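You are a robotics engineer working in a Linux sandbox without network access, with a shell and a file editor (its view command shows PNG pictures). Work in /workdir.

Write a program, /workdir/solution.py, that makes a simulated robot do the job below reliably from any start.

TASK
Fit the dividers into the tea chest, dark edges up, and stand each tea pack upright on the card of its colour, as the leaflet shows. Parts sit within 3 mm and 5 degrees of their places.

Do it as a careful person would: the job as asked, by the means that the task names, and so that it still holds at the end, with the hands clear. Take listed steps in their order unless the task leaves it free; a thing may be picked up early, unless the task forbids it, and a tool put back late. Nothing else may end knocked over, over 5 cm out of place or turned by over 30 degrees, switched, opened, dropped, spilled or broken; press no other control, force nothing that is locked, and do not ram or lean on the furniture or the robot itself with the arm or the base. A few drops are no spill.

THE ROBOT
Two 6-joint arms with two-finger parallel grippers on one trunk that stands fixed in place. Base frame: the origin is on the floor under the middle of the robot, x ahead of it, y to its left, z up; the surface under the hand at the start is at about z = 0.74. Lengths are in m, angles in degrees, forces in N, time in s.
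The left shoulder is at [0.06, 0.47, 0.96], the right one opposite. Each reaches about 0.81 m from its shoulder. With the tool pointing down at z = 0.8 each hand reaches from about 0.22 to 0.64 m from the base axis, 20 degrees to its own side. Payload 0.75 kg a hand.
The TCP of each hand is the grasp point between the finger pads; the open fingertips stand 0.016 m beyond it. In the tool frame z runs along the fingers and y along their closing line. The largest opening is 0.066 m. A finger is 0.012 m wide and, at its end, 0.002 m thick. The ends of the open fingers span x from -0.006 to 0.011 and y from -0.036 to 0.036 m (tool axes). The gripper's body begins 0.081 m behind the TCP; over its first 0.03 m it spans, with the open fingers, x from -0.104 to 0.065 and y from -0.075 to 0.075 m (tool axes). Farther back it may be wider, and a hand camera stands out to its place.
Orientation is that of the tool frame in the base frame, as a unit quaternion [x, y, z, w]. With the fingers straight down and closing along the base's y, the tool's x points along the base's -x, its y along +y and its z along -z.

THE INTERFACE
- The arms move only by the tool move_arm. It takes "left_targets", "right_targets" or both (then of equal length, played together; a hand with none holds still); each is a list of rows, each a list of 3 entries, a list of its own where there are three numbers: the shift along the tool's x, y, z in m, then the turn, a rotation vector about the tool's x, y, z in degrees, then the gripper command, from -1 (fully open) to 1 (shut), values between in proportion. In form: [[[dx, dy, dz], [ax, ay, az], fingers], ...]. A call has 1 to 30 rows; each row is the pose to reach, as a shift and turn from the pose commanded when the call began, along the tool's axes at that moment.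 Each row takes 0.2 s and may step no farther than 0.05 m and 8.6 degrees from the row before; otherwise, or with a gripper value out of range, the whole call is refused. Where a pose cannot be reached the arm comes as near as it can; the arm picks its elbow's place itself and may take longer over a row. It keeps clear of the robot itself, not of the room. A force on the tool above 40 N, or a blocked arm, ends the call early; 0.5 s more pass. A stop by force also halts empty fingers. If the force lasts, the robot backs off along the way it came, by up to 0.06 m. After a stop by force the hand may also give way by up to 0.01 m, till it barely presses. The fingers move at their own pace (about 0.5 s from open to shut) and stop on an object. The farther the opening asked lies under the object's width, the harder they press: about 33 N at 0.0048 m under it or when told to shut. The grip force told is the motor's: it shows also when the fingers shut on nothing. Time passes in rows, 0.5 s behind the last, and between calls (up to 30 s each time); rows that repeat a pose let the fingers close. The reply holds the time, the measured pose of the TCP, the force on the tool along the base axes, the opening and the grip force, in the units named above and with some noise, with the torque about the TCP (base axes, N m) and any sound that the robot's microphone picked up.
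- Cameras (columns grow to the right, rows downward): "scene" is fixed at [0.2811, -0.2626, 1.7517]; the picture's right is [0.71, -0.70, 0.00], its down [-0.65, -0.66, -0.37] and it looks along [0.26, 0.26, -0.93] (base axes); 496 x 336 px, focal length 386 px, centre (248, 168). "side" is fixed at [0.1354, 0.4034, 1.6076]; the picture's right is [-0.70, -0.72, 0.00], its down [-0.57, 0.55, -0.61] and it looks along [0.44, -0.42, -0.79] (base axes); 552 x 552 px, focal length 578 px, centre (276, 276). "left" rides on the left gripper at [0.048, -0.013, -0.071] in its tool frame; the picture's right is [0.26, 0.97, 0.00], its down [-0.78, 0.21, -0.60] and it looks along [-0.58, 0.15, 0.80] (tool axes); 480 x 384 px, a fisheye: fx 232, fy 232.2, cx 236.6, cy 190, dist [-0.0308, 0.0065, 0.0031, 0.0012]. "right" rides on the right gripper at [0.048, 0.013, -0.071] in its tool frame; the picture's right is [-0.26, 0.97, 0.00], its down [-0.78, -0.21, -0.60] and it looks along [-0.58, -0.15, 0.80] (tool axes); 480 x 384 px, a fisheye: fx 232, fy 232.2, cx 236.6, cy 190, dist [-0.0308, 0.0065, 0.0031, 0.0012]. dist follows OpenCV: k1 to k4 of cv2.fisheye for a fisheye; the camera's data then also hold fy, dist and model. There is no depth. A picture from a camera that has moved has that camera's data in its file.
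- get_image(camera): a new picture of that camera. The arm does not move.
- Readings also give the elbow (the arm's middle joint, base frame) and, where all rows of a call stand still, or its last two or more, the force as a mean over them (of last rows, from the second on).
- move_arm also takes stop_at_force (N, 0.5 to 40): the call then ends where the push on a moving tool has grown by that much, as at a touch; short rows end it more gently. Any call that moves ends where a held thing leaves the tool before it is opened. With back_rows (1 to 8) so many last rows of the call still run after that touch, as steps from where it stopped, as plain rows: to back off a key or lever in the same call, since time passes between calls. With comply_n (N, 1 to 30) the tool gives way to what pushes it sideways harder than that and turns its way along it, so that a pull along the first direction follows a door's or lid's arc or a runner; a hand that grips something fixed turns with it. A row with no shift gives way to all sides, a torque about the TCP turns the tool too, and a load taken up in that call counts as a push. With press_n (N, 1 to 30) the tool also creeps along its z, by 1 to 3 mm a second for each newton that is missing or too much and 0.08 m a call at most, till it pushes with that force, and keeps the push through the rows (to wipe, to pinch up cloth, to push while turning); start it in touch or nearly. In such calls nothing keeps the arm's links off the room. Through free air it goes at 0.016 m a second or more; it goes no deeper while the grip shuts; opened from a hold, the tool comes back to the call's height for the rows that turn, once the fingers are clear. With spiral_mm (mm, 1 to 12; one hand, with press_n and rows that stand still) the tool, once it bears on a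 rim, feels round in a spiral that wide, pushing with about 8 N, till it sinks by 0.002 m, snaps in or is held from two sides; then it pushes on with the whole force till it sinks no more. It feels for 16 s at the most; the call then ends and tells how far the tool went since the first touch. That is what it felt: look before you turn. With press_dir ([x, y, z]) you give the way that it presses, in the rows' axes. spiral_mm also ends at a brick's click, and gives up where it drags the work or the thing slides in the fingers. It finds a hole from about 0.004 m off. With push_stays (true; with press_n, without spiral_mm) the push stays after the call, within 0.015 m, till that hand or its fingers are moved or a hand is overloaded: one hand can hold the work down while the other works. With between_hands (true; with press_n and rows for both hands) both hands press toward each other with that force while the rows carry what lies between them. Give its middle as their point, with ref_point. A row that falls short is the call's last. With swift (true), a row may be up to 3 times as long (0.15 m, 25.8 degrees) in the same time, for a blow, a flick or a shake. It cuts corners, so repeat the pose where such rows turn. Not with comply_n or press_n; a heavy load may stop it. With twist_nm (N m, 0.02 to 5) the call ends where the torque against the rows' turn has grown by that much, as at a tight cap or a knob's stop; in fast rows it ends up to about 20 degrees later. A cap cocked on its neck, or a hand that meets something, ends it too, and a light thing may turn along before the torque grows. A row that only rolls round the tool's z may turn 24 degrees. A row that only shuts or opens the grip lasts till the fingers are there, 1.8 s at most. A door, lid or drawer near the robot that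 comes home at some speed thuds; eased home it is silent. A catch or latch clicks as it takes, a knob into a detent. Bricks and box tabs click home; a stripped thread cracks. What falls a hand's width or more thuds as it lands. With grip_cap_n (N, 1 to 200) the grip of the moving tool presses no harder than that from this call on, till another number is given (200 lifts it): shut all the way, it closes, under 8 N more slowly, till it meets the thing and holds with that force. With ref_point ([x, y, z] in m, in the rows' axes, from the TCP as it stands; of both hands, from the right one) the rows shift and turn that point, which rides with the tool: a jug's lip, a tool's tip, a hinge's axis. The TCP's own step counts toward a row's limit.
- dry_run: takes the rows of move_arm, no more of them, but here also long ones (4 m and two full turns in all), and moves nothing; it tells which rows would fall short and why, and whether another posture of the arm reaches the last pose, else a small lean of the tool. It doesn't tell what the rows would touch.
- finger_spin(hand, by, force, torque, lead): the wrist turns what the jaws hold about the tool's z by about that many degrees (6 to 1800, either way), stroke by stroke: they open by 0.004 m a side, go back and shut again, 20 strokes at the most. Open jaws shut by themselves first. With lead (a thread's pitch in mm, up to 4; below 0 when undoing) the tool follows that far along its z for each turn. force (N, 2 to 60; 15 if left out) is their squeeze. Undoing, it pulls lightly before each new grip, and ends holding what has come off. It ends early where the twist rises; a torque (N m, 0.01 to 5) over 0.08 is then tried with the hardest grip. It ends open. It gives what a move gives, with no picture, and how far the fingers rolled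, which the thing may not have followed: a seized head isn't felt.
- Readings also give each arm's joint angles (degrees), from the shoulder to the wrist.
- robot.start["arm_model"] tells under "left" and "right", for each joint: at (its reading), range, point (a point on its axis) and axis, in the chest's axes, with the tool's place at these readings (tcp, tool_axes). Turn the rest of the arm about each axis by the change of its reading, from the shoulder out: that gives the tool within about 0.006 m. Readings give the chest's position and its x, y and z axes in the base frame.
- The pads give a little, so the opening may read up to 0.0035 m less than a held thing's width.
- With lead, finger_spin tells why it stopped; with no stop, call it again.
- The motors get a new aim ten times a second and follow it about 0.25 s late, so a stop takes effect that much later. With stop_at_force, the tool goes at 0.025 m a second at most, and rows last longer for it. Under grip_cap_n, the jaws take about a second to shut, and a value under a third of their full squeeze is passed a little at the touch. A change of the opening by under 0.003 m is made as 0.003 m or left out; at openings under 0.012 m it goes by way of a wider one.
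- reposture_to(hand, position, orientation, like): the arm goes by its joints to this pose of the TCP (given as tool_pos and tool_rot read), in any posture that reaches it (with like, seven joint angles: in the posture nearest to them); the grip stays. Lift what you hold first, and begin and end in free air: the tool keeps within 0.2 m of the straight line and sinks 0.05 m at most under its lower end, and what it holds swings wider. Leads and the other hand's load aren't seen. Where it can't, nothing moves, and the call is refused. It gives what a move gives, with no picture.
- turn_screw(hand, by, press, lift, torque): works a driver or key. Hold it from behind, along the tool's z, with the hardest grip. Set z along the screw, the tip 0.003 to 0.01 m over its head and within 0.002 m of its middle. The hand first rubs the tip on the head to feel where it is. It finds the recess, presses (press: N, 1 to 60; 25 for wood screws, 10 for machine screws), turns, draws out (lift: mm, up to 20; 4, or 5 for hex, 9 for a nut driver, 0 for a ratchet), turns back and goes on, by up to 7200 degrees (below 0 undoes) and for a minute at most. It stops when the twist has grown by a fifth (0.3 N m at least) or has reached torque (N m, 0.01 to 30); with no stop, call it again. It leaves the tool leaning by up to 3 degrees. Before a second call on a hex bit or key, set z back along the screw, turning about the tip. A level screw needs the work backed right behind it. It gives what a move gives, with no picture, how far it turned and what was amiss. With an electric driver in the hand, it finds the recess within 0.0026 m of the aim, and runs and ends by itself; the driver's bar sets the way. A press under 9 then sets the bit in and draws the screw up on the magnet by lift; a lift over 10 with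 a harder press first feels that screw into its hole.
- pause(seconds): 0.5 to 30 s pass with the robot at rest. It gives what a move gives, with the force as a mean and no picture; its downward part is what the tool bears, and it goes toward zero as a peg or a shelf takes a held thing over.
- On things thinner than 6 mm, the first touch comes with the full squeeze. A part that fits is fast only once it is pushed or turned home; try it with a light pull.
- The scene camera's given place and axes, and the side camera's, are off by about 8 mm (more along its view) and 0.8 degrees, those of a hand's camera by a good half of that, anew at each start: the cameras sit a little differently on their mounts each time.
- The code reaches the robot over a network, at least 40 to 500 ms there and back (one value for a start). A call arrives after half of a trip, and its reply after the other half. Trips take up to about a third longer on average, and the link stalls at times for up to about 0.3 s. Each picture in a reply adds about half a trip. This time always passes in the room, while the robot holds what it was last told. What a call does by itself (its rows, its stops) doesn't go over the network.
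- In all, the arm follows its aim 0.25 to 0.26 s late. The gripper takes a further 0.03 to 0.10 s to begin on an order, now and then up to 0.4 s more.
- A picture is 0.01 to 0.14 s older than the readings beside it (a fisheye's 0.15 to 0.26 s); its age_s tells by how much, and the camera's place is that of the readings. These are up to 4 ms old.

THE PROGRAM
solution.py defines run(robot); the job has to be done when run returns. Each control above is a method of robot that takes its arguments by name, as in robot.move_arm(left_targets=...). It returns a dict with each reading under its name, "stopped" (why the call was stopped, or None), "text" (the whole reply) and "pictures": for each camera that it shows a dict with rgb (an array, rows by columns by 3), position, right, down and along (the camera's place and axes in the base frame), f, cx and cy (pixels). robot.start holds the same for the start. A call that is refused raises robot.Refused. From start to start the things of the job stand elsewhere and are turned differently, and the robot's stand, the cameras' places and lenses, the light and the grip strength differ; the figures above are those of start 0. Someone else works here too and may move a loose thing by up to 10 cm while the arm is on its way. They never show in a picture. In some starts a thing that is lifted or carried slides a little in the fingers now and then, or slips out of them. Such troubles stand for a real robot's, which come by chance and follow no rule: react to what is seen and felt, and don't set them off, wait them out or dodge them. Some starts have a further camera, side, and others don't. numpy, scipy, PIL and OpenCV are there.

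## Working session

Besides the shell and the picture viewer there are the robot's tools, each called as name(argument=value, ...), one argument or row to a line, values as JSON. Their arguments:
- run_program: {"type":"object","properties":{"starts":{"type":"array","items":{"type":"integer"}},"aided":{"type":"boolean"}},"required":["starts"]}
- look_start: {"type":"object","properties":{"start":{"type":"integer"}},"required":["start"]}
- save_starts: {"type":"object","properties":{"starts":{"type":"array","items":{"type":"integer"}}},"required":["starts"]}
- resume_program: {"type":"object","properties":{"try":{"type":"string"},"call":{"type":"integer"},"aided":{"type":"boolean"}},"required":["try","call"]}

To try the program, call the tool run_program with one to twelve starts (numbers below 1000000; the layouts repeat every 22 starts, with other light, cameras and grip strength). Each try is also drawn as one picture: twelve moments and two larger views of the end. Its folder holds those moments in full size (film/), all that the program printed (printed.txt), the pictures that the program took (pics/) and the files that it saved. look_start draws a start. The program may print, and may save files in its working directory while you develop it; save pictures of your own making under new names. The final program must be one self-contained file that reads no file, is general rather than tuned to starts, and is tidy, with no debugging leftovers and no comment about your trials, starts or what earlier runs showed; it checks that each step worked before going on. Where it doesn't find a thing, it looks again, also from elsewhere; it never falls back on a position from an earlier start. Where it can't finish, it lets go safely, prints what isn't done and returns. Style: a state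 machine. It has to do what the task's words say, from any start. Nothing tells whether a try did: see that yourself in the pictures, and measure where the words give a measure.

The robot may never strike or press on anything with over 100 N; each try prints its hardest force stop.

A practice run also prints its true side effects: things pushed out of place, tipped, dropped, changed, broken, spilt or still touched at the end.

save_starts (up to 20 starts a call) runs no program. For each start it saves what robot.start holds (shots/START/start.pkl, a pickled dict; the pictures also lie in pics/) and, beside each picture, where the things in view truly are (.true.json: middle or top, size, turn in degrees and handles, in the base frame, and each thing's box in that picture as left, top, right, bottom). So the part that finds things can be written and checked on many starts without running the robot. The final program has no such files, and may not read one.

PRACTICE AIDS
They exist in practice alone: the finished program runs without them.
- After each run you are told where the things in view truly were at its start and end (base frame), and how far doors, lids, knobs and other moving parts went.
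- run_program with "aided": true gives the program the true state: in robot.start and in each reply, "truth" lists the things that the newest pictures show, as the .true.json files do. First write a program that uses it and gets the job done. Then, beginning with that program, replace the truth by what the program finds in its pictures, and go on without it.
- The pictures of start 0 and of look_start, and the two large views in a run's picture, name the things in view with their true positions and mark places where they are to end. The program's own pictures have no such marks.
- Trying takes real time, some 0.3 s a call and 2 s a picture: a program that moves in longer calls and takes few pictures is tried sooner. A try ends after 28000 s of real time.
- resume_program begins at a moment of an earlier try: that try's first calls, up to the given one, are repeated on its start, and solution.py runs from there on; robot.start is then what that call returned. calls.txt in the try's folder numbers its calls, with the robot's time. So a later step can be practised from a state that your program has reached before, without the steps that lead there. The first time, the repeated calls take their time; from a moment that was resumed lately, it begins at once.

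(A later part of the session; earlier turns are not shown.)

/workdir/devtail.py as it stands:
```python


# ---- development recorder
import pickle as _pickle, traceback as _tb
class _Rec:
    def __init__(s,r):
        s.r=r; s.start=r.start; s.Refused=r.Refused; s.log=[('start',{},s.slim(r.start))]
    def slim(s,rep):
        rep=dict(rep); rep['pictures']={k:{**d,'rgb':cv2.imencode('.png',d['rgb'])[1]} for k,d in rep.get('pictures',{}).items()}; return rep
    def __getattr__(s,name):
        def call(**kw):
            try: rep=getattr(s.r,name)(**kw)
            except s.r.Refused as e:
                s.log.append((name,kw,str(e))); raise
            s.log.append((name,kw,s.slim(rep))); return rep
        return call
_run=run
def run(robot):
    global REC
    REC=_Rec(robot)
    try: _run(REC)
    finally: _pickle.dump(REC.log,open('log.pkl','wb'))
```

run_program(
  starts=[34,35,36,37,38,39,40,41,42,43,44,45],
  aided=true,
)

```text
start 34: the program ran to its end; ended at 440 s after 221 calls; force stops 0; side effects: none; picture: runs/025_start34/film.png
truly, at the start (base frame, m): long divider middle [0.628, 0.264, 0.773], turned -93.0 degrees; short divider middle [0.448, 0.273, 0.773], turned -93.0 degrees; short divider middle [0.508, 0.27, 0.773], turned -93.0 degrees; short divider middle [0.568, 0.267, 0.773], turned -93.0 degrees; black tea pack middle [0.523, -0.404, 0.785], turned -92.0 degrees; blue tea pack middle [0.429, -0.235, 0.785], turned -96.0 degrees; green tea pack middle [0.629, -0.327, 0.785], turned -96.0 degrees; yellow tea pack middle [0.421, -0.399, 0.785], turned -93.0 degrees; red tea pack middle [0.531, -0.24, 0.785], turned -95.0 degrees; orange tea pack middle [0.633, -0.245, 0.785], turned -94.0 degrees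; purple tea pack middle [0.425, -0.317, 0.785], turned -91.0 degrees; white tea pack middle [0.551, -0.334, 0.785], turned -167.0 degrees; tea chest middle [0.497, -0.025, 0.77], turned -93.0 degrees; tea tray middle [0.527, -0.322, 0.746], turned -93.0 degrees
truly, at the end (base frame, m): long divider middle [0.629, 0.268, 0.773], turned -93.0 degrees; short divider middle [0.449, 0.27, 0.773], turned -93.0 degrees; short divider middle [0.509, 0.267, 0.773], turned -93.0 degrees; short divider middle [0.568, 0.264, 0.773], turned -93.0 degrees; black tea pack middle [0.523, -0.404, 0.785], turned -92.0 degrees; blue tea pack middle [0.429, -0.235, 0.785], turned -96.0 degrees; green tea pack middle [0.629, -0.327, 0.785], turned -96.0 degrees; yellow tea pack middle [0.421, -0.399, 0.785], turned -93.0 degrees; red tea pack middle [0.531, -0.24, 0.785], turned -95.0 degrees; orange tea pack middle [0.633, -0.245, 0.785], turned -94.0 degrees; purple tea pack middle [0.425, -0.317, 0.785], turned -91.0 degrees; white tea pack middle [0.551, -0.334, 0.785], turned -167.0 degrees; cocoa drink box middle [0.156, -0.803, 0.757], turned -1.0 degrees; raisin box middle [0.281, -0.81, 0.75], turned -5.0 degrees; cheese pack middle [0.396, -0.816, 0.75], turned -2.0 degrees; breakfast tray middle [0.483, 0.747, 0.749], turned -93.0 degrees
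fit_part: the long divider does not go home
fit_part: the long divider does not go home
fit_part: the long divider does not go home
fit_part: the long divider does not go home
Not done: the long divider is not in its place.
Not done: the middle divider is not in its place.
Not done: the right divider is not in its place.
Not done: the left divider is not in its place.
Not done: the black pack is not in its place.
Not done: the blue pack is not in its place.
Not done: the green pack is not in its place.
Not done: the yellow pack is not in its place.
Not done: the red pack is not in its place.
Not done: the orange pack is not in its place.
Not done: the purple pack is not in its place.
Not done: the white pack is not in its place.

start 35: the program ran to its end; ended at 793 s after 442 calls; force stops 0; side effects: none; picture: runs/025_start35/film.png
truly, at the start (base frame, m): long divider middle [0.639, 0.325, 0.773], turned -90.0 degrees; short divider middle [0.459, 0.326, 0.773], turned -90.0 degrees; short divider middle [0.519, 0.326, 0.773], turned -90.0 degrees; short divider middle [0.579, 0.326, 0.773], turned -90.0 degrees; black tea pack middle [0.574, -0.383, 0.785], turned -89.0 degrees; blue tea pack middle [0.472, -0.219, 0.785], turned -93.0 degrees; green tea pack middle [0.676, -0.301, 0.785], turned -93.0 degrees; yellow tea pack middle [0.472, -0.383, 0.785], turned -90.0 degrees; red tea pack middle [0.574, -0.219, 0.785], turned -92.0 degrees; orange tea pack middle [0.676, -0.219, 0.785], turned -91.0 degrees; purple tea pack middle [0.472, -0.301, 0.785], turned -88.0 degrees; white tea pack middle [0.574, -0.301, 0.785], turned -87.0 degrees; tea chest middle [0.529, -0.006, 0.77], turned -90.0 degrees; tea tray middle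 [0.574, -0.301, 0.746], turned -90.0 degrees; divider holder middle [0.549, 0.326, 0.753], turned -90.0 degrees; divider tray middle [0.569, 0.326, 0.746], turned -90.0 degrees
truly, at the end (base frame, m): long divider middle [0.526, -0.011, 0.774], turned -85.0 degrees; short divider middle [0.522, 0.037, 0.774], turned 5.0 degrees; short divider middle [0.53, -0.058, 0.774], turned 5.0 degrees; short divider middle [0.526, -0.011, 0.774], turned 5.0 degrees; black tea pack middle [0.558, 0.064, 0.792], turned -85.0 degrees; blue tea pack middle [0.563, 0.016, 0.792], turned -85.0 degrees; green tea pack middle [0.566, -0.032, 0.792], turned -85.0 degrees; yellow tea pack middle [0.57, -0.079, 0.792], turned -86.0 degrees; red tea pack middle [0.481, 0.056, 0.792], turned -85.0 degrees; orange tea pack middle [0.486, 0.01, 0.792], turned -85.0 degrees; purple tea pack middle [0.488, -0.037, 0.792], turned -84.0 degrees; white tea pack middle [0.493, -0.086, 0.792], turned -86.0 degrees; cocoa drink box middle [0.228, -0.8, 0.757], turned 2.0 degrees; raisin box middle [0.353, -0.801, 0.75], turned -2.0 degrees; cheese pack middle [0.468, -0.801, 0.75], turned 1.0 degrees; breakfast tray middle [0.476, 0.764, 0.749], turned -90.0 degrees

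start 36: the program ran to its end; ended at 817 s after 421 calls; force stops 0; side effects: none; picture: runs/025_start36/film.png
truly, at the start (base frame, m): long divider middle [0.607, 0.258, 0.773], turned -81.0 degrees; short divider middle [0.429, 0.23, 0.773], turned -81.0 degrees; short divider middle [0.489, 0.239, 0.773], turned -81.0 degrees; short divider middle [0.548, 0.249, 0.773], turned -81.0 degrees; black tea pack middle [0.646, -0.454, 0.785], turned -80.0 degrees; blue tea pack middle [0.52, -0.307, 0.785], turned -84.0 degrees; green tea pack middle [0.734, -0.357, 0.785], turned -84.0 degrees; yellow tea pack middle [0.545, -0.469, 0.785], turned -81.0 degrees; red tea pack middle [0.621, -0.291, 0.785], turned -83.0 degrees; orange tea pack middle [0.722, -0.276, 0.785], turned -82.0 degrees; purple tea pack middle [0.532, -0.388, 0.785], turned -79.0 degrees; white tea pack middle [0.64, -0.388, 0.785], turned 93.0 degrees; cocoa drink box middle [0.368, -0.919, 0.757], turned 11.0 degrees; raisin box middle [0.491, -0.9, 0.75], turned 7.0 degrees; divider holder middle [0.518, 0.244, 0.753], turned -81.0 degrees; tea chest middle [0.544, -0.088, 0.77], turned -81.0 degrees
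truly, at the end (base frame, m): long divider middle [0.54, -0.064, 0.774], turned -100.0 degrees; short divider middle [0.549, -0.017, 0.774], turned -10.0 degrees; short divider middle [0.532, -0.112, 0.774], turned -10.0 degrees; short divider middle [0.541, -0.065, 0.774], turned -10.0 degrees; black tea pack middle [0.59, -0.001, 0.792], turned -100.0 degrees; blue tea pack middle [0.582, -0.048, 0.792], turned -100.0 degrees; green tea pack middle [0.573, -0.095, 0.792], turned -100.0 degrees; yellow tea pack middle [0.565, -0.142, 0.792], turned -99.0 degrees; red tea pack middle [0.513, 0.012, 0.792], turned -100.0 degrees; orange tea pack middle [0.505, -0.034, 0.792], turned -99.0 degrees; purple tea pack middle [0.496, -0.081, 0.792], turned -100.0 degrees; white tea pack middle [0.489, -0.129, 0.792], turned 80.0 degrees; breakfast tray middle [0.374, 0.665, 0.749], turned -81.0 degrees; cocoa drink box middle [0.368, -0.919, 0.757], turned 11.0 degrees

start 37: the program ran to its end; ended at 693 s after 431 calls; force stops 0; side effects: none; picture: runs/025_start37/film.png
truly, at the start (base frame, m): long divider middle [0.63, 0.307, 0.773], turned -91.0 degrees; short divider middle [0.45, 0.31, 0.773], turned -91.0 degrees; short divider middle [0.51, 0.309, 0.773], turned -91.0 degrees; short divider middle [0.57, 0.308, 0.773], turned -91.0 degrees; black tea pack middle [0.53, -0.398, 0.785], turned -92.0 degrees; blue tea pack middle [0.437, -0.229, 0.785], turned -96.0 degrees; green tea pack middle [0.636, -0.322, 0.785], turned -96.0 degrees; yellow tea pack middle [0.428, -0.393, 0.785], turned -93.0 degrees; red tea pack middle [0.538, -0.235, 0.785], turned -95.0 degrees; orange tea pack middle [0.64, -0.24, 0.785], turned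 -94.0 degrees; purple tea pack middle [0.432, -0.311, 0.785], turned -91.0 degrees; white tea pack middle [0.541, -0.325, 0.785], turned 96.0 degrees; raisin box middle [0.287, -0.804, 0.75], turned -5.0 degrees; cheese pack middle [0.402, -0.81, 0.75], turned -2.0 degrees; cocoa drink box middle [0.163, -0.797, 0.757], turned -1.0 degrees; tea chest middle [0.505, -0.02, 0.77], turned -93.0 degrees
truly, at the end (base frame, m): long divider middle [0.504, -0.015, 0.774], turned -89.0 degrees; short divider middle [0.503, 0.034, 0.774], turned 2.0 degrees; short divider middle [0.506, -0.063, 0.774], turned 1.0 degrees; short divider middle [0.505, -0.015, 0.774], turned 1.0 degrees; black tea pack middle [0.542, 0.059, 0.792], turned -88.0 degrees; blue tea pack middle [0.542, 0.01, 0.792], turned -88.0 degrees; green tea pack middle [0.544, -0.038, 0.792], turned -89.0 degrees; yellow tea pack middle [0.545, -0.086, 0.792], turned 91.0 degrees; red tea pack middle [0.463, 0.056, 0.792], turned -88.0 degrees; orange tea pack middle [0.466, 0.008, 0.792], turned -88.0 degrees; purple tea pack middle [0.466, -0.039, 0.792], turned -89.0 degrees; white tea pack middle [0.467, -0.087, 0.792], turned 91.0 degrees; cocoa drink box middle [0.163, -0.797, 0.757], turned -1.0 degrees; raisin box middle [0.287, -0.804, 0.75], turned -5.0 degrees; cheese pack middle [0.402, -0.81, 0.75], turned -2.0 degrees; breakfast tray middle [0.492, 0.752, 0.749], turned -93.0 degrees

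start 38: the program ran to its end; ended at 681 s after 404 calls; force stops 0; side effects: none; picture: runs/025_start38/film.png
truly, at the start (base frame, m): long divider middle [0.615, 0.227, 0.773], turned -91.0 degrees; short divider middle [0.435, 0.229, 0.773], turned -91.0 degrees; short divider middle [0.495, 0.228, 0.773], turned -91.0 degrees; short divider middle [0.555, 0.227, 0.773], turned -91.0 degrees; black tea pack middle [0.539, -0.444, 0.785], turned -90.0 degrees; blue tea pack middle [0.438, -0.279, 0.785], turned -94.0 degrees; green tea pack middle [0.641, -0.364, 0.785], turned -94.0 degrees; yellow tea pack middle [0.437, -0.443, 0.785], turned -91.0 degrees; red tea pack middle [0.54, -0.28, 0.785], turned -93.0 degrees; orange tea pack middle [0.642, -0.282, 0.785], turned -92.0 degrees; purple tea pack middle [0.437, -0.361, 0.785], turned -89.0 degrees; white tea pack middle [0.548, -0.347, 0.785], turned -102.0 degrees; tea tray middle [0.539, -0.362, 0.746], turned -91.0 degrees; tea chest middle [0.497, -0.067, 0.77], turned -91.0 degrees; divider holder middle [0.525, 0.228, 0.753], turned -91.0 degrees; divider tray middle [0.545, 0.227, 0.746], turned -91.0 degrees
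truly, at the end (base frame, m): long divider middle [0.493, -0.078, 0.774], turned -107.0 degrees; short divider middle [0.507, -0.033, 0.774], turned -16.0 degrees; short divider middle [0.479, -0.125, 0.774], turned -17.0 degrees; short divider middle [0.493, -0.079, 0.774], turned -16.0 degrees; black tea pack middle [0.55, -0.02, 0.792], turned -107.0 degrees; blue tea pack middle [0.536, -0.066, 0.792], turned -107.0 degrees; green tea pack middle [0.523, -0.112, 0.792], turned -107.0 degrees; yellow tea pack middle [0.508, -0.159, 0.792], turned -107.0 degrees; red tea pack middle [0.476, 0.002, 0.792], turned -106.0 degrees; orange tea pack middle [0.461, -0.044, 0.792], turned -106.0 degrees; purple tea pack middle [0.447, -0.09, 0.792], turned -107.0 degrees; white tea pack middle [0.434, -0.135, 0.792], turned -107.0 degrees; cocoa drink box middle [0.189, -0.859, 0.757], turned 1.0 degrees; raisin box middle [0.314, -0.86, 0.75], turned -3.0 degrees; breakfast tray middle [0.45, 0.703, 0.749], turned -91.0 degrees; cheese pack middle [0.429, -0.861, 0.75], turned 0.0 degrees

start 39: the program ran to its end; ended at 651 s after 404 calls; force stops 0; side effects: none; picture: runs/025_start39/film.png
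truly, at the start (base frame, m): long divider middle [0.698, 0.231, 0.773], turned -106.0 degrees; short divider middle [0.525, 0.281, 0.773], turned -106.0 degrees; short divider middle [0.583, 0.264, 0.773], turned -106.0 degrees; short divider middle [0.641, 0.248, 0.773], turned -106.0 degrees; black tea pack middle [0.46, -0.368, 0.785], turned -107.0 degrees; blue tea pack middle [0.413, -0.181, 0.785], turned -111.0 degrees; green tea pack middle [0.582, -0.322, 0.785], turned -111.0 degrees; yellow tea pack middle [0.363, -0.337, 0.785], turned -108.0 degrees; red tea pack middle [0.51, -0.212, 0.785], turned -110.0 degrees; orange tea pack middle [0.607, -0.244, 0.785], turned -109.0 degrees; purple tea pack middle [0.388, -0.259, 0.785], turned -106.0 degrees; white tea pack middle [0.479, -0.301, 0.785], turned 71.0 degrees; tea chest middle [0.527, 0.003, 0.77], turned -105.0 degrees; tea tray middle [0.485, -0.29, 0.746], turned -108.0 degrees; breakfast tray middle [0.672, 0.761, 0.749], turned -105.0 degrees
truly, at the end (base frame, m): long divider middle [0.528, 0.003, 0.774], turned -87.0 degrees; short divider middle [0.526, 0.051, 0.774], turned 3.0 degrees; short divider middle [0.53, -0.045, 0.774], turned 2.0 degrees; short divider middle [0.527, 0.003, 0.774], turned 2.0 degrees; black tea pack middle [0.563, 0.077, 0.792], turned -87.0 degrees; blue tea pack middle [0.565, 0.029, 0.792], turned -87.0 degrees; green tea pack middle [0.566, -0.018, 0.792], turned -87.0 degrees; yellow tea pack middle [0.569, -0.067, 0.792], turned -88.0 degrees; red tea pack middle [0.486, 0.073, 0.792], turned -87.0 degrees; orange tea pack middle [0.488, 0.026, 0.792], turned -86.0 degrees; purple tea pack middle [0.49, -0.023, 0.792], turned -88.0 degrees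; white tea pack middle [0.492, -0.07, 0.792], turned 92.0 degrees; raisin box middle [0.154, -0.721, 0.75], turned -17.0 degrees; cheese pack middle [0.265, -0.75, 0.75], turned -14.0 degrees; cocoa drink box middle [0.033, -0.689, 0.757], turned -13.0 degrees

start 40: the program ran to its end; ended at 624 s after 387 calls; force stops 0; side effects: none; picture: runs/025_start40/film.png
truly, at the start (base frame, m): long divider middle [0.609, 0.248, 0.773], turned -89.0 degrees; short divider middle [0.429, 0.243, 0.773], turned -89.0 degrees; short divider middle [0.489, 0.245, 0.773], turned -89.0 degrees; short divider middle [0.549, 0.247, 0.773], turned -89.0 degrees; black tea pack middle [0.552, -0.451, 0.785], turned -89.0 degrees; blue tea pack middle [0.449, -0.288, 0.785], turned -93.0 degrees; green tea pack middle [0.654, -0.369, 0.785], turned -93.0 degrees; yellow tea pack middle [0.45, -0.452, 0.785], turned -90.0 degrees; red tea pack middle [0.551, -0.287, 0.785], turned -92.0 degrees; orange tea pack middle [0.653, -0.287, 0.785], turned -91.0 degrees; purple tea pack middle [0.45, -0.37, 0.785], turned -88.0 degrees; white tea pack middle [0.552, -0.369, 0.785], turned -87.0 degrees; divider holder middle [0.519, 0.246, 0.753], turned -89.0 degrees; divider tray middle [0.539, 0.246, 0.746], turned -89.0 degrees; tea chest middle [0.505, -0.074, 0.77], turned -90.0 degrees; tea tray middle [0.552, -0.369, 0.746], turned -90.0 degrees
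truly, at the end (base frame, m): long divider middle [0.499, -0.09, 0.774], turned -108.0 degrees; short divider middle [0.514, -0.044, 0.774], turned -18.0 degrees; short divider middle [0.484, -0.136, 0.774], turned -18.0 degrees; short divider middle [0.499, -0.09, 0.774], turned -18.0 degrees; black tea pack middle [0.557, -0.033, 0.792], turned -108.0 degrees; blue tea pack middle [0.542, -0.078, 0.792], turned -107.0 degrees; green tea pack middle [0.528, -0.125, 0.792], turned -108.0 degrees; yellow tea pack middle [0.512, -0.17, 0.792], turned -108.0 degrees; red tea pack middle [0.484, -0.01, 0.792], turned -107.0 degrees; orange tea pack middle [0.468, -0.056, 0.792], turned -108.0 degrees; purple tea pack middle [0.453, -0.101, 0.792], turned -108.0 degrees; white tea pack middle [0.438, -0.146, 0.792], turned -108.0 degrees; cocoa drink box middle [0.209, -0.871, 0.757], turned 2.0 degrees; breakfast tray middle [0.446, 0.695, 0.749], turned -90.0 degrees; raisin box middle [0.334, -0.87, 0.75], turned -2.0 degrees

start 41: the program ran to its end; ended at 640 s after 440 calls; force stops 0; side effects: none; picture: runs/025_start41/film.png
truly, at the start (base frame, m): long divider middle [0.66, 0.284, 0.773], turned -97.0 degrees; short divider middle [0.481, 0.306, 0.773], turned -97.0 degrees; short divider middle [0.541, 0.299, 0.773], turned -97.0 degrees; short divider middle [0.6, 0.291, 0.773], turned -97.0 degrees; black tea pack middle [0.537, -0.412, 0.785], turned -94.0 degrees; blue tea pack middle [0.45, -0.24, 0.785], turned -98.0 degrees; green tea pack middle [0.646, -0.339, 0.785], turned -98.0 degrees; yellow tea pack middle [0.436, -0.403, 0.785], turned -95.0 degrees; red tea pack middle [0.551, -0.248, 0.785], turned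 -97.0 degrees; orange tea pack middle [0.653, -0.257, 0.785], turned -96.0 degrees; purple tea pack middle [0.443, -0.321, 0.785], turned -93.0 degrees; white tea pack middle [0.544, -0.33, 0.785], turned -92.0 degrees; raisin box middle [0.283, -0.81, 0.75], turned -7.0 degrees; cheese pack middle [0.397, -0.819, 0.75], turned -4.0 degrees; cocoa drink box middle [0.158, -0.799, 0.757], turned -3.0 degrees; tea chest middle [0.524, -0.032, 0.77], turned -95.0 degrees
truly, at the end (base frame, m): long divider middle [0.522, -0.023, 0.774], turned -92.0 degrees; short divider middle [0.524, 0.025, 0.774], turned -2.0 degrees; short divider middle [0.521, -0.071, 0.774], turned -2.0 degrees; short divider middle [0.522, -0.024, 0.774], turned -2.0 degrees; black tea pack middle [0.563, 0.046, 0.792], turned -92.0 degrees; blue tea pack middle [0.562, 0.0, 0.792], turned -92.0 degrees; green tea pack middle [0.561, -0.048, 0.792], turned -92.0 degrees; yellow tea pack middle [0.558, -0.097, 0.792], turned -92.0 degrees; red tea pack middle [0.486, 0.051, 0.792], turned -92.0 degrees; orange tea pack middle [0.484, 0.001, 0.792], turned -92.0 degrees; purple tea pack middle [0.481, -0.045, 0.792], turned -92.0 degrees; white tea pack middle [0.482, -0.093, 0.792], turned -93.0 degrees; cocoa drink box middle [0.158, -0.799, 0.757], turned -3.0 degrees; raisin box middle [0.283, -0.81, 0.75], turned -7.0 degrees; cheese pack middle [0.397, -0.819, 0.75], turned -4.0 degrees; breakfast tray middle [0.535, 0.74, 0.749], turned -95.0 degrees

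start 42: the program ran to its end; ended at 686 s after 457 calls; force stops 0; side effects: none; picture: runs/025_start42/film.png
truly, at the start (base frame, m): long divider middle [0.654, 0.265, 0.773], turned -94.0 degrees; short divider middle [0.474, 0.279, 0.773], turned -94.0 degrees; short divider middle [0.534, 0.274, 0.773], turned -94.0 degrees; short divider middle [0.594, 0.27, 0.773], turned -94.0 degrees; black tea pack middle [0.515, -0.41, 0.785], turned -95.0 degrees; blue tea pack middle [0.432, -0.236, 0.785], turned -99.0 degrees; green tea pack middle [0.626, -0.34, 0.785], turned -99.0 degrees; yellow tea pack middle [0.414, -0.399, 0.785], turned -96.0 degrees; red tea pack middle [0.533, -0.247, 0.785], turned -98.0 degrees; orange tea pack middle [0.635, -0.259, 0.785], turned -97.0 degrees; purple tea pack middle [0.423, -0.317, 0.785], turned -94.0 degrees; white tea pack middle [0.524, -0.329, 0.785], turned -93.0 degrees; tea chest middle [0.513, -0.031, 0.77], turned -96.0 degrees; tea tray middle [0.524, -0.329, 0.746], turned -96.0 degrees; divider holder middle [0.564, 0.272, 0.753], turned -94.0 degrees; divider tray middle [0.584, 0.271, 0.746], turned -94.0 degrees
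truly, at the end (base frame, m): long divider middle [0.516, -0.027, 0.774], turned -91.0 degrees; short divider middle [0.516, 0.021, 0.774], turned -1.0 degrees; short divider middle [0.514, -0.074, 0.774], turned -1.0 degrees; short divider middle [0.515, -0.027, 0.774], turned -1.0 degrees; black tea pack middle [0.555, 0.043, 0.792], turned -91.0 degrees; blue tea pack middle [0.554, -0.005, 0.792], turned -91.0 degrees; green tea pack middle [0.554, -0.05, 0.792], turned -91.0 degrees; yellow tea pack middle [0.552, -0.101, 0.792], turned -91.0 degrees; red tea pack middle [0.477, 0.045, 0.792], turned -92.0 degrees; orange tea pack middle [0.477, -0.003, 0.792], turned -91.0 degrees; purple tea pack middle [0.475, -0.049, 0.792], turned -92.0 degrees; white tea pack middle [0.474, -0.098, 0.792], turned -92.0 degrees; raisin box middle [0.249, -0.801, 0.75], turned -8.0 degrees; cocoa drink box middle [0.125, -0.787, 0.757], turned -4.0 degrees; cheese pack middle [0.364, -0.814, 0.75], turned -5.0 degrees; breakfast tray middle [0.545, 0.741, 0.749], turned -96.0 degrees
pick_part: the right arm stopped: stopped in row 6 (right hand): the held thing left the tool; the commanded pose is now the measured one

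start 43: the program ran to its end; ended at 848 s after 511 calls; force stops 0; side effects: none; picture: runs/025_start43/film.png
truly, at the start (base frame, m): long divider middle [0.688, 0.26, 0.773], turned -99.0 degrees; short divider middle [0.51, 0.288, 0.773], turned -99.0 degrees; short divider middle [0.57, 0.279, 0.773], turned -99.0 degrees; short divider middle [0.629, 0.269, 0.773], turned -99.0 degrees; black tea pack middle [0.51, -0.36, 0.785], turned -99.0 degrees; blue tea pack middle [0.439, -0.18, 0.785], turned -103.0 degrees; green tea pack middle [0.625, -0.298, 0.785], turned -103.0 degrees; yellow tea pack middle [0.409, -0.342, 0.785], turned -100.0 degrees; red tea pack middle [0.539, -0.199, 0.785], turned -102.0 degrees; orange tea pack middle [0.639, -0.217, 0.785], turned -101.0 degrees; purple tea pack middle [0.424, -0.261, 0.785], turned -98.0 degrees; white tea pack middle [0.536, -0.267, 0.785], turned -85.0 degrees; cheese pack middle [0.331, -0.752, 0.75], turned -9.0 degrees; raisin box middle [0.218, -0.732, 0.75], turned -12.0 degrees; cocoa drink box middle [0.095, -0.709, 0.757], turned -8.0 degrees; tea chest middle [0.533, 0.019, 0.77], turned -100.0 degrees
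truly, at the end (base frame, m): long divider middle [0.534, 0.024, 0.774], turned -84.0 degrees; short divider middle [0.529, 0.072, 0.774], turned 6.0 degrees; short divider middle [0.539, -0.024, 0.774], turned 6.0 degrees; short divider middle [0.534, 0.023, 0.774], turned 6.0 degrees; black tea pack middle [0.566, 0.1, 0.792], turned -85.0 degrees; blue tea pack middle [0.57, 0.052, 0.792], turned -85.0 degrees; green tea pack middle [0.574, 0.003, 0.792], turned -85.0 degrees; yellow tea pack middle [0.579, -0.045, 0.792], turned -84.0 degrees; red tea pack middle [0.487, 0.092, 0.792], turned -84.0 degrees; orange tea pack middle [0.492, 0.044, 0.792], turned -84.0 degrees; purple tea pack middle [0.498, -0.004, 0.792], turned -84.0 degrees; white tea pack middle [0.502, -0.051, 0.792], turned -84.0 degrees; tea chest middle [0.534, 0.024, 0.77], turned -84.0 degrees; raisin box middle [0.218, -0.732, 0.75], turned -12.0 degrees; cocoa drink box middle [0.095, -0.709, 0.757], turned -8.0 degrees; cheese pack middle [0.331, -0.752, 0.75], turned -9.0 degrees
pick_part: the left arm stopped: stopped in row 6 (left hand): the held thing left the tool; the commanded pose is now the measured one
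finish: it found no way there; nothing moved

start 44: the program ran to its end; ended at 618 s after 427 calls; force stops 0; side effects: none; picture: runs/025_start44/film.png
truly, at the start (base frame, m): long divider middle [0.591, 0.281, 0.773], turned -82.0 degrees; short divider middle [0.413, 0.256, 0.773], turned -82.0 degrees; short divider middle [0.472, 0.265, 0.773], turned -82.0 degrees; short divider middle [0.531, 0.273, 0.773], turned -82.0 degrees; black tea pack middle [0.608, -0.383, 0.785], turned -82.0 degrees; blue tea pack middle [0.486, -0.233, 0.785], turned -86.0 degrees; green tea pack middle [0.699, -0.289, 0.785], turned -86.0 degrees; yellow tea pack middle [0.507, -0.396, 0.785], turned -83.0 degrees; red tea pack middle [0.587, -0.22, 0.785], turned -85.0 degrees; orange tea pack middle [0.688, -0.207, 0.785], turned -84.0 degrees; purple tea pack middle [0.497, -0.315, 0.785], turned -81.0 degrees; white tea pack middle [0.618, -0.302, 0.785], turned -94.0 degrees; cocoa drink box middle [0.319, -0.841, 0.757], turned 9.0 degrees; raisin box middle [0.443, -0.825, 0.75], turned 5.0 degrees; divider holder middle [0.502, 0.269, 0.753], turned -82.0 degrees; tea chest middle [0.516, -0.015, 0.77], turned -83.0 degrees
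truly, at the end (base frame, m): long divider middle [0.513, -0.015, 0.774], turned -88.0 degrees; short divider middle [0.512, 0.034, 0.774], turned 2.0 degrees; short divider middle [0.515, -0.063, 0.774], turned 2.0 degrees; short divider middle [0.514, -0.015, 0.774], turned 2.0 degrees; black tea pack middle [0.55, 0.057, 0.792], turned -89.0 degrees; blue tea pack middle [0.551, 0.01, 0.792], turned -88.0 degrees; green tea pack middle [0.553, -0.038, 0.792], turned -88.0 degrees; yellow tea pack middle [0.554, -0.085, 0.792], turned -89.0 degrees; red tea pack middle [0.472, 0.054, 0.792], turned -89.0 degrees; orange tea pack middle [0.473, 0.008, 0.792], turned -88.0 degrees; purple tea pack middle [0.474, -0.041, 0.792], turned -88.0 degrees; white tea pack middle [0.476, -0.088, 0.792], turned -88.0 degrees; breakfast tray middle [0.364, 0.742, 0.749], turned -83.0 degrees; cocoa drink box middle [0.319, -0.841, 0.757], turned 9.0 degrees; raisin box middle [0.443, -0.825, 0.75], turned 5.0 degrees

start 45: the program ran to its end; ended at 731 s after 415 calls; force stops 0; side effects: none; picture: runs/025_start45/film.png
truly, at the start (base frame, m): long divider middle [0.628, 0.297, 0.773], turned -92.0 degrees; short divider middle [0.448, 0.303, 0.773], turned -92.0 degrees; short divider middle [0.508, 0.301, 0.773], turned -92.0 degrees; short divider middle [0.568, 0.299, 0.773], turned -92.0 degrees; black tea pack middle [0.536, -0.372, 0.785], turned -91.0 degrees; blue tea pack middle [0.439, -0.205, 0.785], turned -95.0 degrees; green tea pack middle [0.64, -0.294, 0.785], turned -95.0 degrees; yellow tea pack middle [0.434, -0.369, 0.785], turned -92.0 degrees; red tea pack middle [0.541, -0.208, 0.785], turned -94.0 degrees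; orange tea pack middle [0.643, -0.212, 0.785], turned -93.0 degrees; purple tea pack middle [0.437, -0.287, 0.785], turned -90.0 degrees; white tea pack middle [0.539, -0.29, 0.785], turned -89.0 degrees; raisin box middle [0.302, -0.783, 0.75], turned -4.0 degrees; cheese pack middle [0.417, -0.787, 0.75], turned -1.0 degrees; cocoa drink box middle [0.177, -0.779, 0.757], turned 0.0 degrees; tea chest middle [0.503, 0.006, 0.77], turned -92.0 degrees
truly, at the end (base frame, m): long divider middle [0.496, 0.002, 0.774], turned -82.0 degrees; short divider middle [0.489, 0.049, 0.774], turned 8.0 degrees; short divider middle [0.503, -0.046, 0.774], turned 8.0 degrees; short divider middle [0.496, 0.001, 0.774], turned 8.0 degrees; black tea pack middle [0.525, 0.078, 0.792], turned -82.0 degrees; blue tea pack middle [0.532, 0.031, 0.792], turned -82.0 degrees; green tea pack middle [0.538, -0.016, 0.792], turned -82.0 degrees; yellow tea pack middle [0.545, -0.065, 0.792], turned -82.0 degrees; red tea pack middle [0.447, 0.067, 0.792], turned -82.0 degrees; orange tea pack middle [0.455, 0.02, 0.792], turned -83.0 degrees; purple tea pack middle [0.459, -0.027, 0.792], turned -82.0 degrees; white tea pack middle [0.468, -0.075, 0.792], turned -81.0 degrees; cocoa drink box middle [0.177, -0.779, 0.757], turned 0.0 degrees; raisin box middle [0.302, -0.783, 0.75], turned -4.0 degrees; cheese pack middle [0.417, -0.787, 0.75], turned -1.0 degrees; breakfast tray middle [0.473, 0.777, 0.749], turned -92.0 degrees
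```

```bash
cd /workdir && ls && ls runs | tail -15 && wc -l src/* && cat trall.sh tr.sh build.sh
```

```text
an1.pkl
an1.py
an2.py
base_dev.py
build.sh
bundle.py
chestfit.pkl
cmp.py
collect.py
devtail.py
e1.py
ed.py
ex.py
exp1.py
exp2.py
exp3.py
exp_drop.py
fing0.pkl
fing1.pkl
first.py
fitchest.py
fitfinger.py
fsets.py
held.py
kin.py
kinfit.pkl
lib.py
mont.py
moved.py
off.pkl
pics
reach.py
replay.py
runs
seeks.py
shots
show.py
solution.py
src
src_v1
src_v2
start0
t_a.py
t_b1.py
t_b2.py
t_c2.py
t_c3.py
t_c4.py
t_c5.py
t_c6.py
t_c7.py
t_cal.py
t_collect.py
t_dims.py
t_dims2.py
t_dims3.py
t_dims4.py
t_first.py
t_held.py
t_home.py
t_joint.py
t_k1.py
t_k2.py
t_kin.py
t_lag.py
t_lag2.py
t_lag3.py
t_lag4.py
t_lay.py
t_off.py
t_off2.py
t_p2.py
t_packs.py
t_r1.py
t_r2.py
t_scene.py
t_seek.py
t_weak.py
tail_drop.py
tr.sh
trace.py
trall.sh
truth.py
v
views.pkl
vis.py
weak.py
024_start5
024_start7
024_start8
025_start34
025_start35
025_start36
025_start37
025_start38
025_start39
025_start40
025_start41
025_start42
025_start43
025_start44
025_start45
   86 src/10_geometry.py
  313 src/20_vision.py
  155 src/30_parts.py
  215 src/40_arm.py
  271 src/50_world.py
  323 src/60_skills.py
  291 src/90_job.py
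 1654 total
#!/bin/bash
# trall.sh NNN: trace all tries of a run, two at a time
cd /workdir; ls runs | grep "^$1" | OMP_NUM_THREADS=1 OPENBLAS_NUM_THREADS=1 xargs -P2 -n1 python3 trace.py > /dev/null
#!/bin/bash
# tr.sh RUN from to [grep]
f=/workdir/runs/$1/trace.txt; [ -f $f ] || f=/tmp/$1.txt; [ -f $f ] || f=$(cd /workdir; python3 trace.py $1)
awk -v a=$2 -v b=$3 '$1>=a && $1<=b || $1!~/^[0-9]+$/' $f | sed 's/  */ /g; s/\[ /[/g; s/ \]/]/g' | grep -E "${4:-.}" | cut -c1-160
#!/bin/bash
# build.sh final | build.sh dev [mainfile]
cd /workdir
if [ "$1" = final ]; then cat src/[1-9]*.py | grep -v "# DEV" > solution.py; else cat src/[1-8]*.py ${2:-src/9*.py} devtail.py > solution.py; fi
python3 -c "import ast;ast.parse(open('solution.py').read())" && wc -l solution.py
```

```bash
cd /workdir && cat src/60_skills.py
```

```text
# ---------------------------------------------------------------- handling

CLEAR = TABLE + 0.13
WORK_X = 0.325
SEAT_DEPTH = LINING_TOP - FLOOR


def ease(arm, *targets):
    """The least slack of the joints at these poses; more than a few degrees is worth nothing."""
    return min(7.0, *map(arm.linkage.slack, targets))


def within_reach(arm, target):
    """The target, drawn toward the shoulder if that gives the joints some slack."""
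    way = unit(arm.linkage.shoulder[:2] - target[:2, 3])
    drawn = (shift(*pull * way) @ target for pull in np.arange(0, 0.25, 0.008))
    return next((frame for frame in drawn if arm.linkage.slack(frame) >= 4), target)


def lifted(arm, frame, height):
    return within_reach(arm, shift(z=max(0.0, height - frame[2, 3])) @ frame)


def lift_clear(arm, height=CLEAR, pace=12.0):
    arm.move(lifted(arm, arm.frame, height), pace=pace)


def travel(arm, target, height=CLEAR, pace=40.0):
    """Go to the target, crossing the bench at this height or above and turning the way that suits the joints."""
    start, end = lifted(arm, arm.frame, height), lifted(arm, target, height)
    middle = arm.linkage.forward((arm.angles + arm.linkage.solve(end, arm.linkage.zero)) / 2)[0]
    middle[:3, 3] = (start + end)[:3, 3] / 2
    turning = [within_reach(arm, middle)] if gap(start, end)[1] > 45 else []
    arm.move(start, *turning, end, target, pace=pace)


def hover(world, arm, thing, hold, height):
    """Go above a thing and find it from there."""
    travel(arm, within_reach(arm, offset(z=height) @ thing.frame @ hold))
    world.find(arm.look(), thing)


def shut(arm, thing, width, force):
    arm.grip(0.0, force)
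    if abs(arm.width - width) > 4.5:
        raise Setback(f"the fingers missed the {thing.name}")


def descend(world, arm, thing, hold, width, force, height):
    """Come down on a thing, looking at the height (mm) and at the bottom, and shut the fingers on it."""
    for level, tolerance in (offset(z=height), 3.0), (np.eye(4), 2.0):
        arm.settle(level @ thing.frame @ hold, tolerance - 0.7)
        world.find(arm.look(), thing)
        if arm.miss(level @ thing.frame @ hold) > 15:
            raise Setback(f"the {thing.name} has moved")
        arm.settle(level @ thing.frame @ hold, tolerance)
    if arm.miss(thing.frame @ hold) > 5:
        raise Setback(f"the fingers do not get round the {thing.name}")
    shut(arm, thing, width, force)


def grasp(world, arm, thing, hold, width, opening, force, heights):
    arm.opening = opening
    hover(world, arm, thing, hold, heights[0])
    descend(world, arm, thing, hold, width, force, heights[1])


def choose_hold(world, arm, part):
    """The best way to hold an upright part, which is the same from either end."""
    def merit(choice):
        frame, hold = choice
        targets = [offset(z=height) @ place @ hold for place in (frame, world.chest.frame @ part.seat) for height in (0, 55)]
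        cramp = min(0.0, world.room(part, frame @ hold, part.OPENING) - 1)
        return ease(arm, *targets) + 2 * cramp - gap(frame, part.frame)[1] / 45

    part.frame, hold = max(product([part.frame, part.frame @ turn("z", 180)], map(part.hold, part.LEANS)), key=merit)
    return hold


def easiest_hold(arm, part, frame, depth=16.0):
    holds = (part.hold(lean, depth) for lean in part.LEANS)
    return max(holds, key=lambda hold: ease(arm, frame @ hold, offset(z=55) @ frame @ hold))


def pick(world, arm, part):
    """Take an upright part and lift it clear of its neighbours."""
    arm.opening = part.OPENING
    for _ in range(3):
        hold = choose_hold(world, arm, part)
        expected = part.frame
        hover(world, arm, part, hold, part.DEPTH + 55)
        if np.less(gap(expected, part.frame), (0.012, 12)).all():
            break
    descend(world, arm, part, hold, part.WIDTH, part.FORCE, part.DEPTH + 12)
    part.origin = part.frame
    part.ride(arm)
    arm.move(offset(z=25) @ arm.frame, within_reach(arm, offset(z=part.LIFT) @ arm.frame), pace=12.0)


def pick_flat(world, arm, divider, attempt):
    """Take a divider that has fallen on its face, in another way at each attempt."""
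    def merit(hold):
        tool = offset(z=4) @ divider.frame @ hold
        return ease(arm, tool, offset(z=45) @ tool) + 2 * min(5.0, world.room(divider, tool, opening))

    opening = DIVIDER_TOP + 9
    hold = sorted(divider.flat_holds(), key=merit, reverse=True)[2 * attempt]
    grasp(world, arm, divider, hold, DIVIDER_TOP, opening, divider.FORCE, (70, 25))
    divider.origin = divider.frame
    divider.ride(arm)
    lift_clear(arm)


def hand_over(world, left, right, divider):
    """The right hand takes, by its faces, a divider that the left one holds across its height."""
    if inverse(divider.local)[0, 3] < 0:
        divider.local = divider.local @ turn("z", 180)
    if divider.length == LONG:
        divider.seat = offset(z=FLOOR) @ turn("z", 90)
    held, hold = inverse(divider.local), easiest_hold(right, divider, world.chest.frame @ divider.seat, divider.DEPTH)
    meetings = (shift(WORK_X, 0, CLEAR + 0.1) @ turn("xyz", angles) @ turn("z", flip) for flip, *angles
                in product((0, 180), (30, 45, 60), (-20, 0, 20), range(-60, 61, 20)))
    meeting = max(meetings, key=lambda frame: min(left.linkage.slack(frame @ held), right.linkage.slack(frame @ hold)))
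    travel(left, meeting @ held, meeting[2, 3], pace=25.0)
    try:
        right.opening = divider.OPENING
        travel(right, divider.frame @ offset(z=70) @ hold)
        for height in (35, 0):
            world.find(right.look(), divider)
            right.settle(divider.frame @ offset(z=height) @ hold)
        shut(right, divider, divider.WIDTH, divider.FORCE)
        divider.ride(right)
    finally:
        free = left if divider.carrier is right else right
        free.grip(FULL_OPENING)
        free.move(free.frame @ offset(z=-70), pace=12.0)
        free.park()


def put_down(arm, part, frame):
    target = frame @ inverse(part.local)
    travel(arm, within_reach(arm, offset(z=50) @ target), CLEAR + 0.05, pace=25.0)
    arm.settle(offset(z=15) @ target)
    arm.move(target, pace=4.0, free=False)
    part.ride(None)
    release(arm, arm.width + 12, 60)


def release(arm, opening, rise):
    arm.grip(opening)
    arm.rise(rise, pace=8.0)


def drag(world, arm, thing, goal):
    """Slide a thing that is held by its wall to the goal."""
    target = goal @ inverse(thing.standing()) @ arm.frame
    aim = target
    for _ in range(3):
        if np.linalg.norm((target - arm.frame)[:2, 3]) > 5 * MM:
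            arm.move(aim, pace=10.0, free=False)
            aim = shift(*np.clip((target - arm.frame)[:2, 3], -0.025, 0.025)) @ aim
    thing.frame = shift(*(arm.frame - target)[:2, 3]) @ goal
    arm.relax()
    release(arm, 30.0, 70)
    world.locate(arm.look(), thing)


def push(arm, chest, home):
    """Push the chest home with both fingertips. It runs the way that it points, so it is steered."""
    start = chest.standing()
    way = carry(inverse(home), start[:3, 3])
    bearing = np.clip(np.degrees(np.arctan2(-way[1], max(-0.9 * way[0], 0.02))), -20, 20)
    fingers = offset(-CHEST_X - 3, 0, 45)
    arm.settle(within_reach(arm, start @ offset(-10, 0, 25) @ fingers @ leaning(20)), 3)
    arm.move(within_reach(arm, start @ offset(-10) @ fingers @ leaning(20)), pace=8.0)
    path = [home @ shift(*share * way) @ turn("z", bearing) @ offset(10) @ fingers @ leaning(lean)
            for share, lean in ((0.8, 23), (0.0, 35))]
    arm.move(*(within_reach(arm, target) for target in path), pace=8.0, free=False)
    chest.frame = arm.frame @ inverse(fingers @ leaning(35))
    arm.move(offset(-10) @ arm.frame, offset(-30, 0, 80) @ arm.frame, pace=10.0, free=False)


class Fitting:
    """A part in a hand on its way into its seat; poses are the part's, measured from that seat."""

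    def __init__(self, world, arm, part):
        self.world, self.arm, self.part = world, arm, part

    def tool(self, place):
        return self.world.chest.frame @ self.part.seat @ place @ inverse(self.part.local)

    def place(self):
        return inverse(self.world.chest.frame @ self.part.seat) @ self.part.frame

    def look(self):
        if self.arm.width < self.part.WIDTH - 5:
            raise Setback(f"the {self.part.name} has slipped out")
        view = self.arm.look()
        self.world.locate_held(view, self.part)
        self.world.follow_chest(view)

    def settle(self, place, tolerance, point=(0, 0, 0)):
        self.arm.settle(self.tool(place), tolerance, carry(self.part.local, point), pace=6.0)

    def feel(self, *places, pace=2.0):
        self.arm.move(*map(self.tool, places), pace=pace, free=False)

    def stir(self, top, bottom, radius):
        """Go down in small circles, so that edges that meet slip past each other."""
        angles = np.radians(np.arange(0, 720, 45))
        self.feel(*(offset(radius * np.cos(angle), radius * np.sin(angle), height)
                    for angle, height in zip(angles, np.linspace(top, bottom, len(angles)))), offset(z=bottom))

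    def let_go(self):
        self.part.carrier, self.part.local = self.world.chest, self.part.seat
        release(self.arm, self.part.RELEASE, 60)

    def take_again(self):
        arm, part = self.arm, self.part
        grasp(self.world, arm, part, easiest_hold(arm, part, part.frame), part.WIDTH, part.RELEASE + 3, part.FORCE, (55, 22))
        part.ride(arm)


class DividerFitting(Fitting):
    """One lower corner goes into its slot first; then the divider swings down into the other."""

    ENTRY = SEAT_DEPTH - 10

    def cornered(self, x, y, z, lift, swing=0.0):
        """The near lower corner at x, y, z, the far one higher by lift and aside by swing (all in mm)."""
        half = self.part.length / 2
        pitch, yaw = np.degrees(np.arcsin(np.array([lift, swing]) / self.part.length))
        return offset(x - half, y, z) @ turn("z", yaw) @ turn("y", -pitch) @ offset(half)

    def ends(self):
        """How far the two lower corners are from their seats, in mm."""
        points = np.outer((-0.5, 0.5), (self.part.length * MM, 0, 0))
        return (carry(self.place(), points) - points) / MM

    def run(self):
        above = self.cornered(10, 0, SEAT_DEPTH + 20, 32)
        travel(self.arm, self.tool(above), CLEAR, pace=25.0)
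        self.look()
        self.settle(above, 2.0)
        self.enter_near_slot()
        self.enter_far_slot()
        self.feel(offset(z=self.ENTRY - 2), offset(z=14), pace=3.0)
        self.finish()

    def enter_near_slot(self):
        """Press the corner to the lining and sweep it across the slot; the slot's floor shows how far it reaches."""
        for sweep, leeway in (1.5, 3.3), (3.0, 4.0), (4.5, 8.0):
            self.settle(self.cornered(10, 0, self.ENTRY, 32), 1.0, (-self.part.length / 2 * MM, 0, 0))
            path = ((3, 0), (1, sweep), (0, -sweep), (0.5 - sweep, sweep / 2), (0.5 - sweep, 0))
            self.feel(*(self.cornered(x, y, self.ENTRY, 32) for x, y in path))
            self.look()
            x, y, _ = self.ends()[0]
            if x < leeway and abs(y) < 2:
                self.part.local = self.part.local @ offset(min(0.0, 2.0 - x))
                return
        raise Setback(f"the {self.part.name} does not enter its first slot")

    def enter_far_slot(self):
        for sweep in (2.0, 3.5, 5.0):
            path = ((12, 0), (8, 0), (7, sweep), (5, -sweep), (4, sweep / 2), (2, 0))
            self.feel(*(self.cornered(0.5 - sweep, 0, self.ENTRY, lift, swing) for lift, swing in path))
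            self.look()
            if self.ends()[:, 2].max() < SEAT_DEPTH - 3:
                return
        raise Setback(f"the {self.part.name} does not enter its second slot")

    def finish(self):
        """Push the divider home, stirring where it catches on another."""
        for radius in (0.0, 1.5, 2.5, 3.5):
            height = self.ends()[:, 2].mean()
            if radius or height > 19:
                self.stir(height - 3, height - 10, max(radius, 1.5))
            if self.ends()[:, 2].mean() < 19:
                self.feel(offset(z=-4), pace=3.0)
            self.look()
            if self.ends()[:, 2].mean() < 2:
                return self.arm.relax()
        raise Setback(f"the {self.part.name} does not go home")


class PackFitting(Fitting):
    """A pack goes straight down. It drifts a little as the fingers open, so it is aimed off by that much."""

    AIM = offset(0.7, -0.4)

    def run(self):
        travel(self.arm, within_reach(self.arm, self.tool(offset(-8, -8, PACK[2] + 14))), self.arm.frame[2, 3], pace=25.0)
        self.look()
        self.enter()
        self.finish()

    def enter(self):
        for _ in range(4):
            self.settle(offset(z=SEAT_DEPTH + 9), 1.5)
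            self.look()
            self.settle(offset(z=SEAT_DEPTH + 7), 1.2)
            self.feel(offset(z=SEAT_DEPTH - 12), pace=4.0)
            if self.place()[2, 3] > (SEAT_DEPTH - 5) * MM:
                self.stir(SEAT_DEPTH - 3, SEAT_DEPTH - 12, 2.5)
            self.look()
            if self.place()[2, 3] < (SEAT_DEPTH - 5) * MM:
                return
        raise Setback(f"the {self.part.name} does not enter its compartment")

    def finish(self):
        """Lower the pack till it nearly stands, or till the fingers fill the gap to a neighbour."""
        height = 2.0
        if any(pack.carrier is self.world.chest and gap(pack.seat, self.part.seat)[0] < 1.1 * PITCH * MM
               for pack in self.world.packs):
            height = max(height, PACK[2] - carry(inverse(self.part.local), FINGER_WAIST)[2] / MM)
        self.feel(offset(z=height + 3), pace=5.0)
        for _ in range(3):
            self.look()
            self.settle(self.AIM @ offset(z=height), 0.8)
            if np.linalg.norm((self.place() - self.AIM)[:2, 3]) < 1.2 * MM:
                return
```

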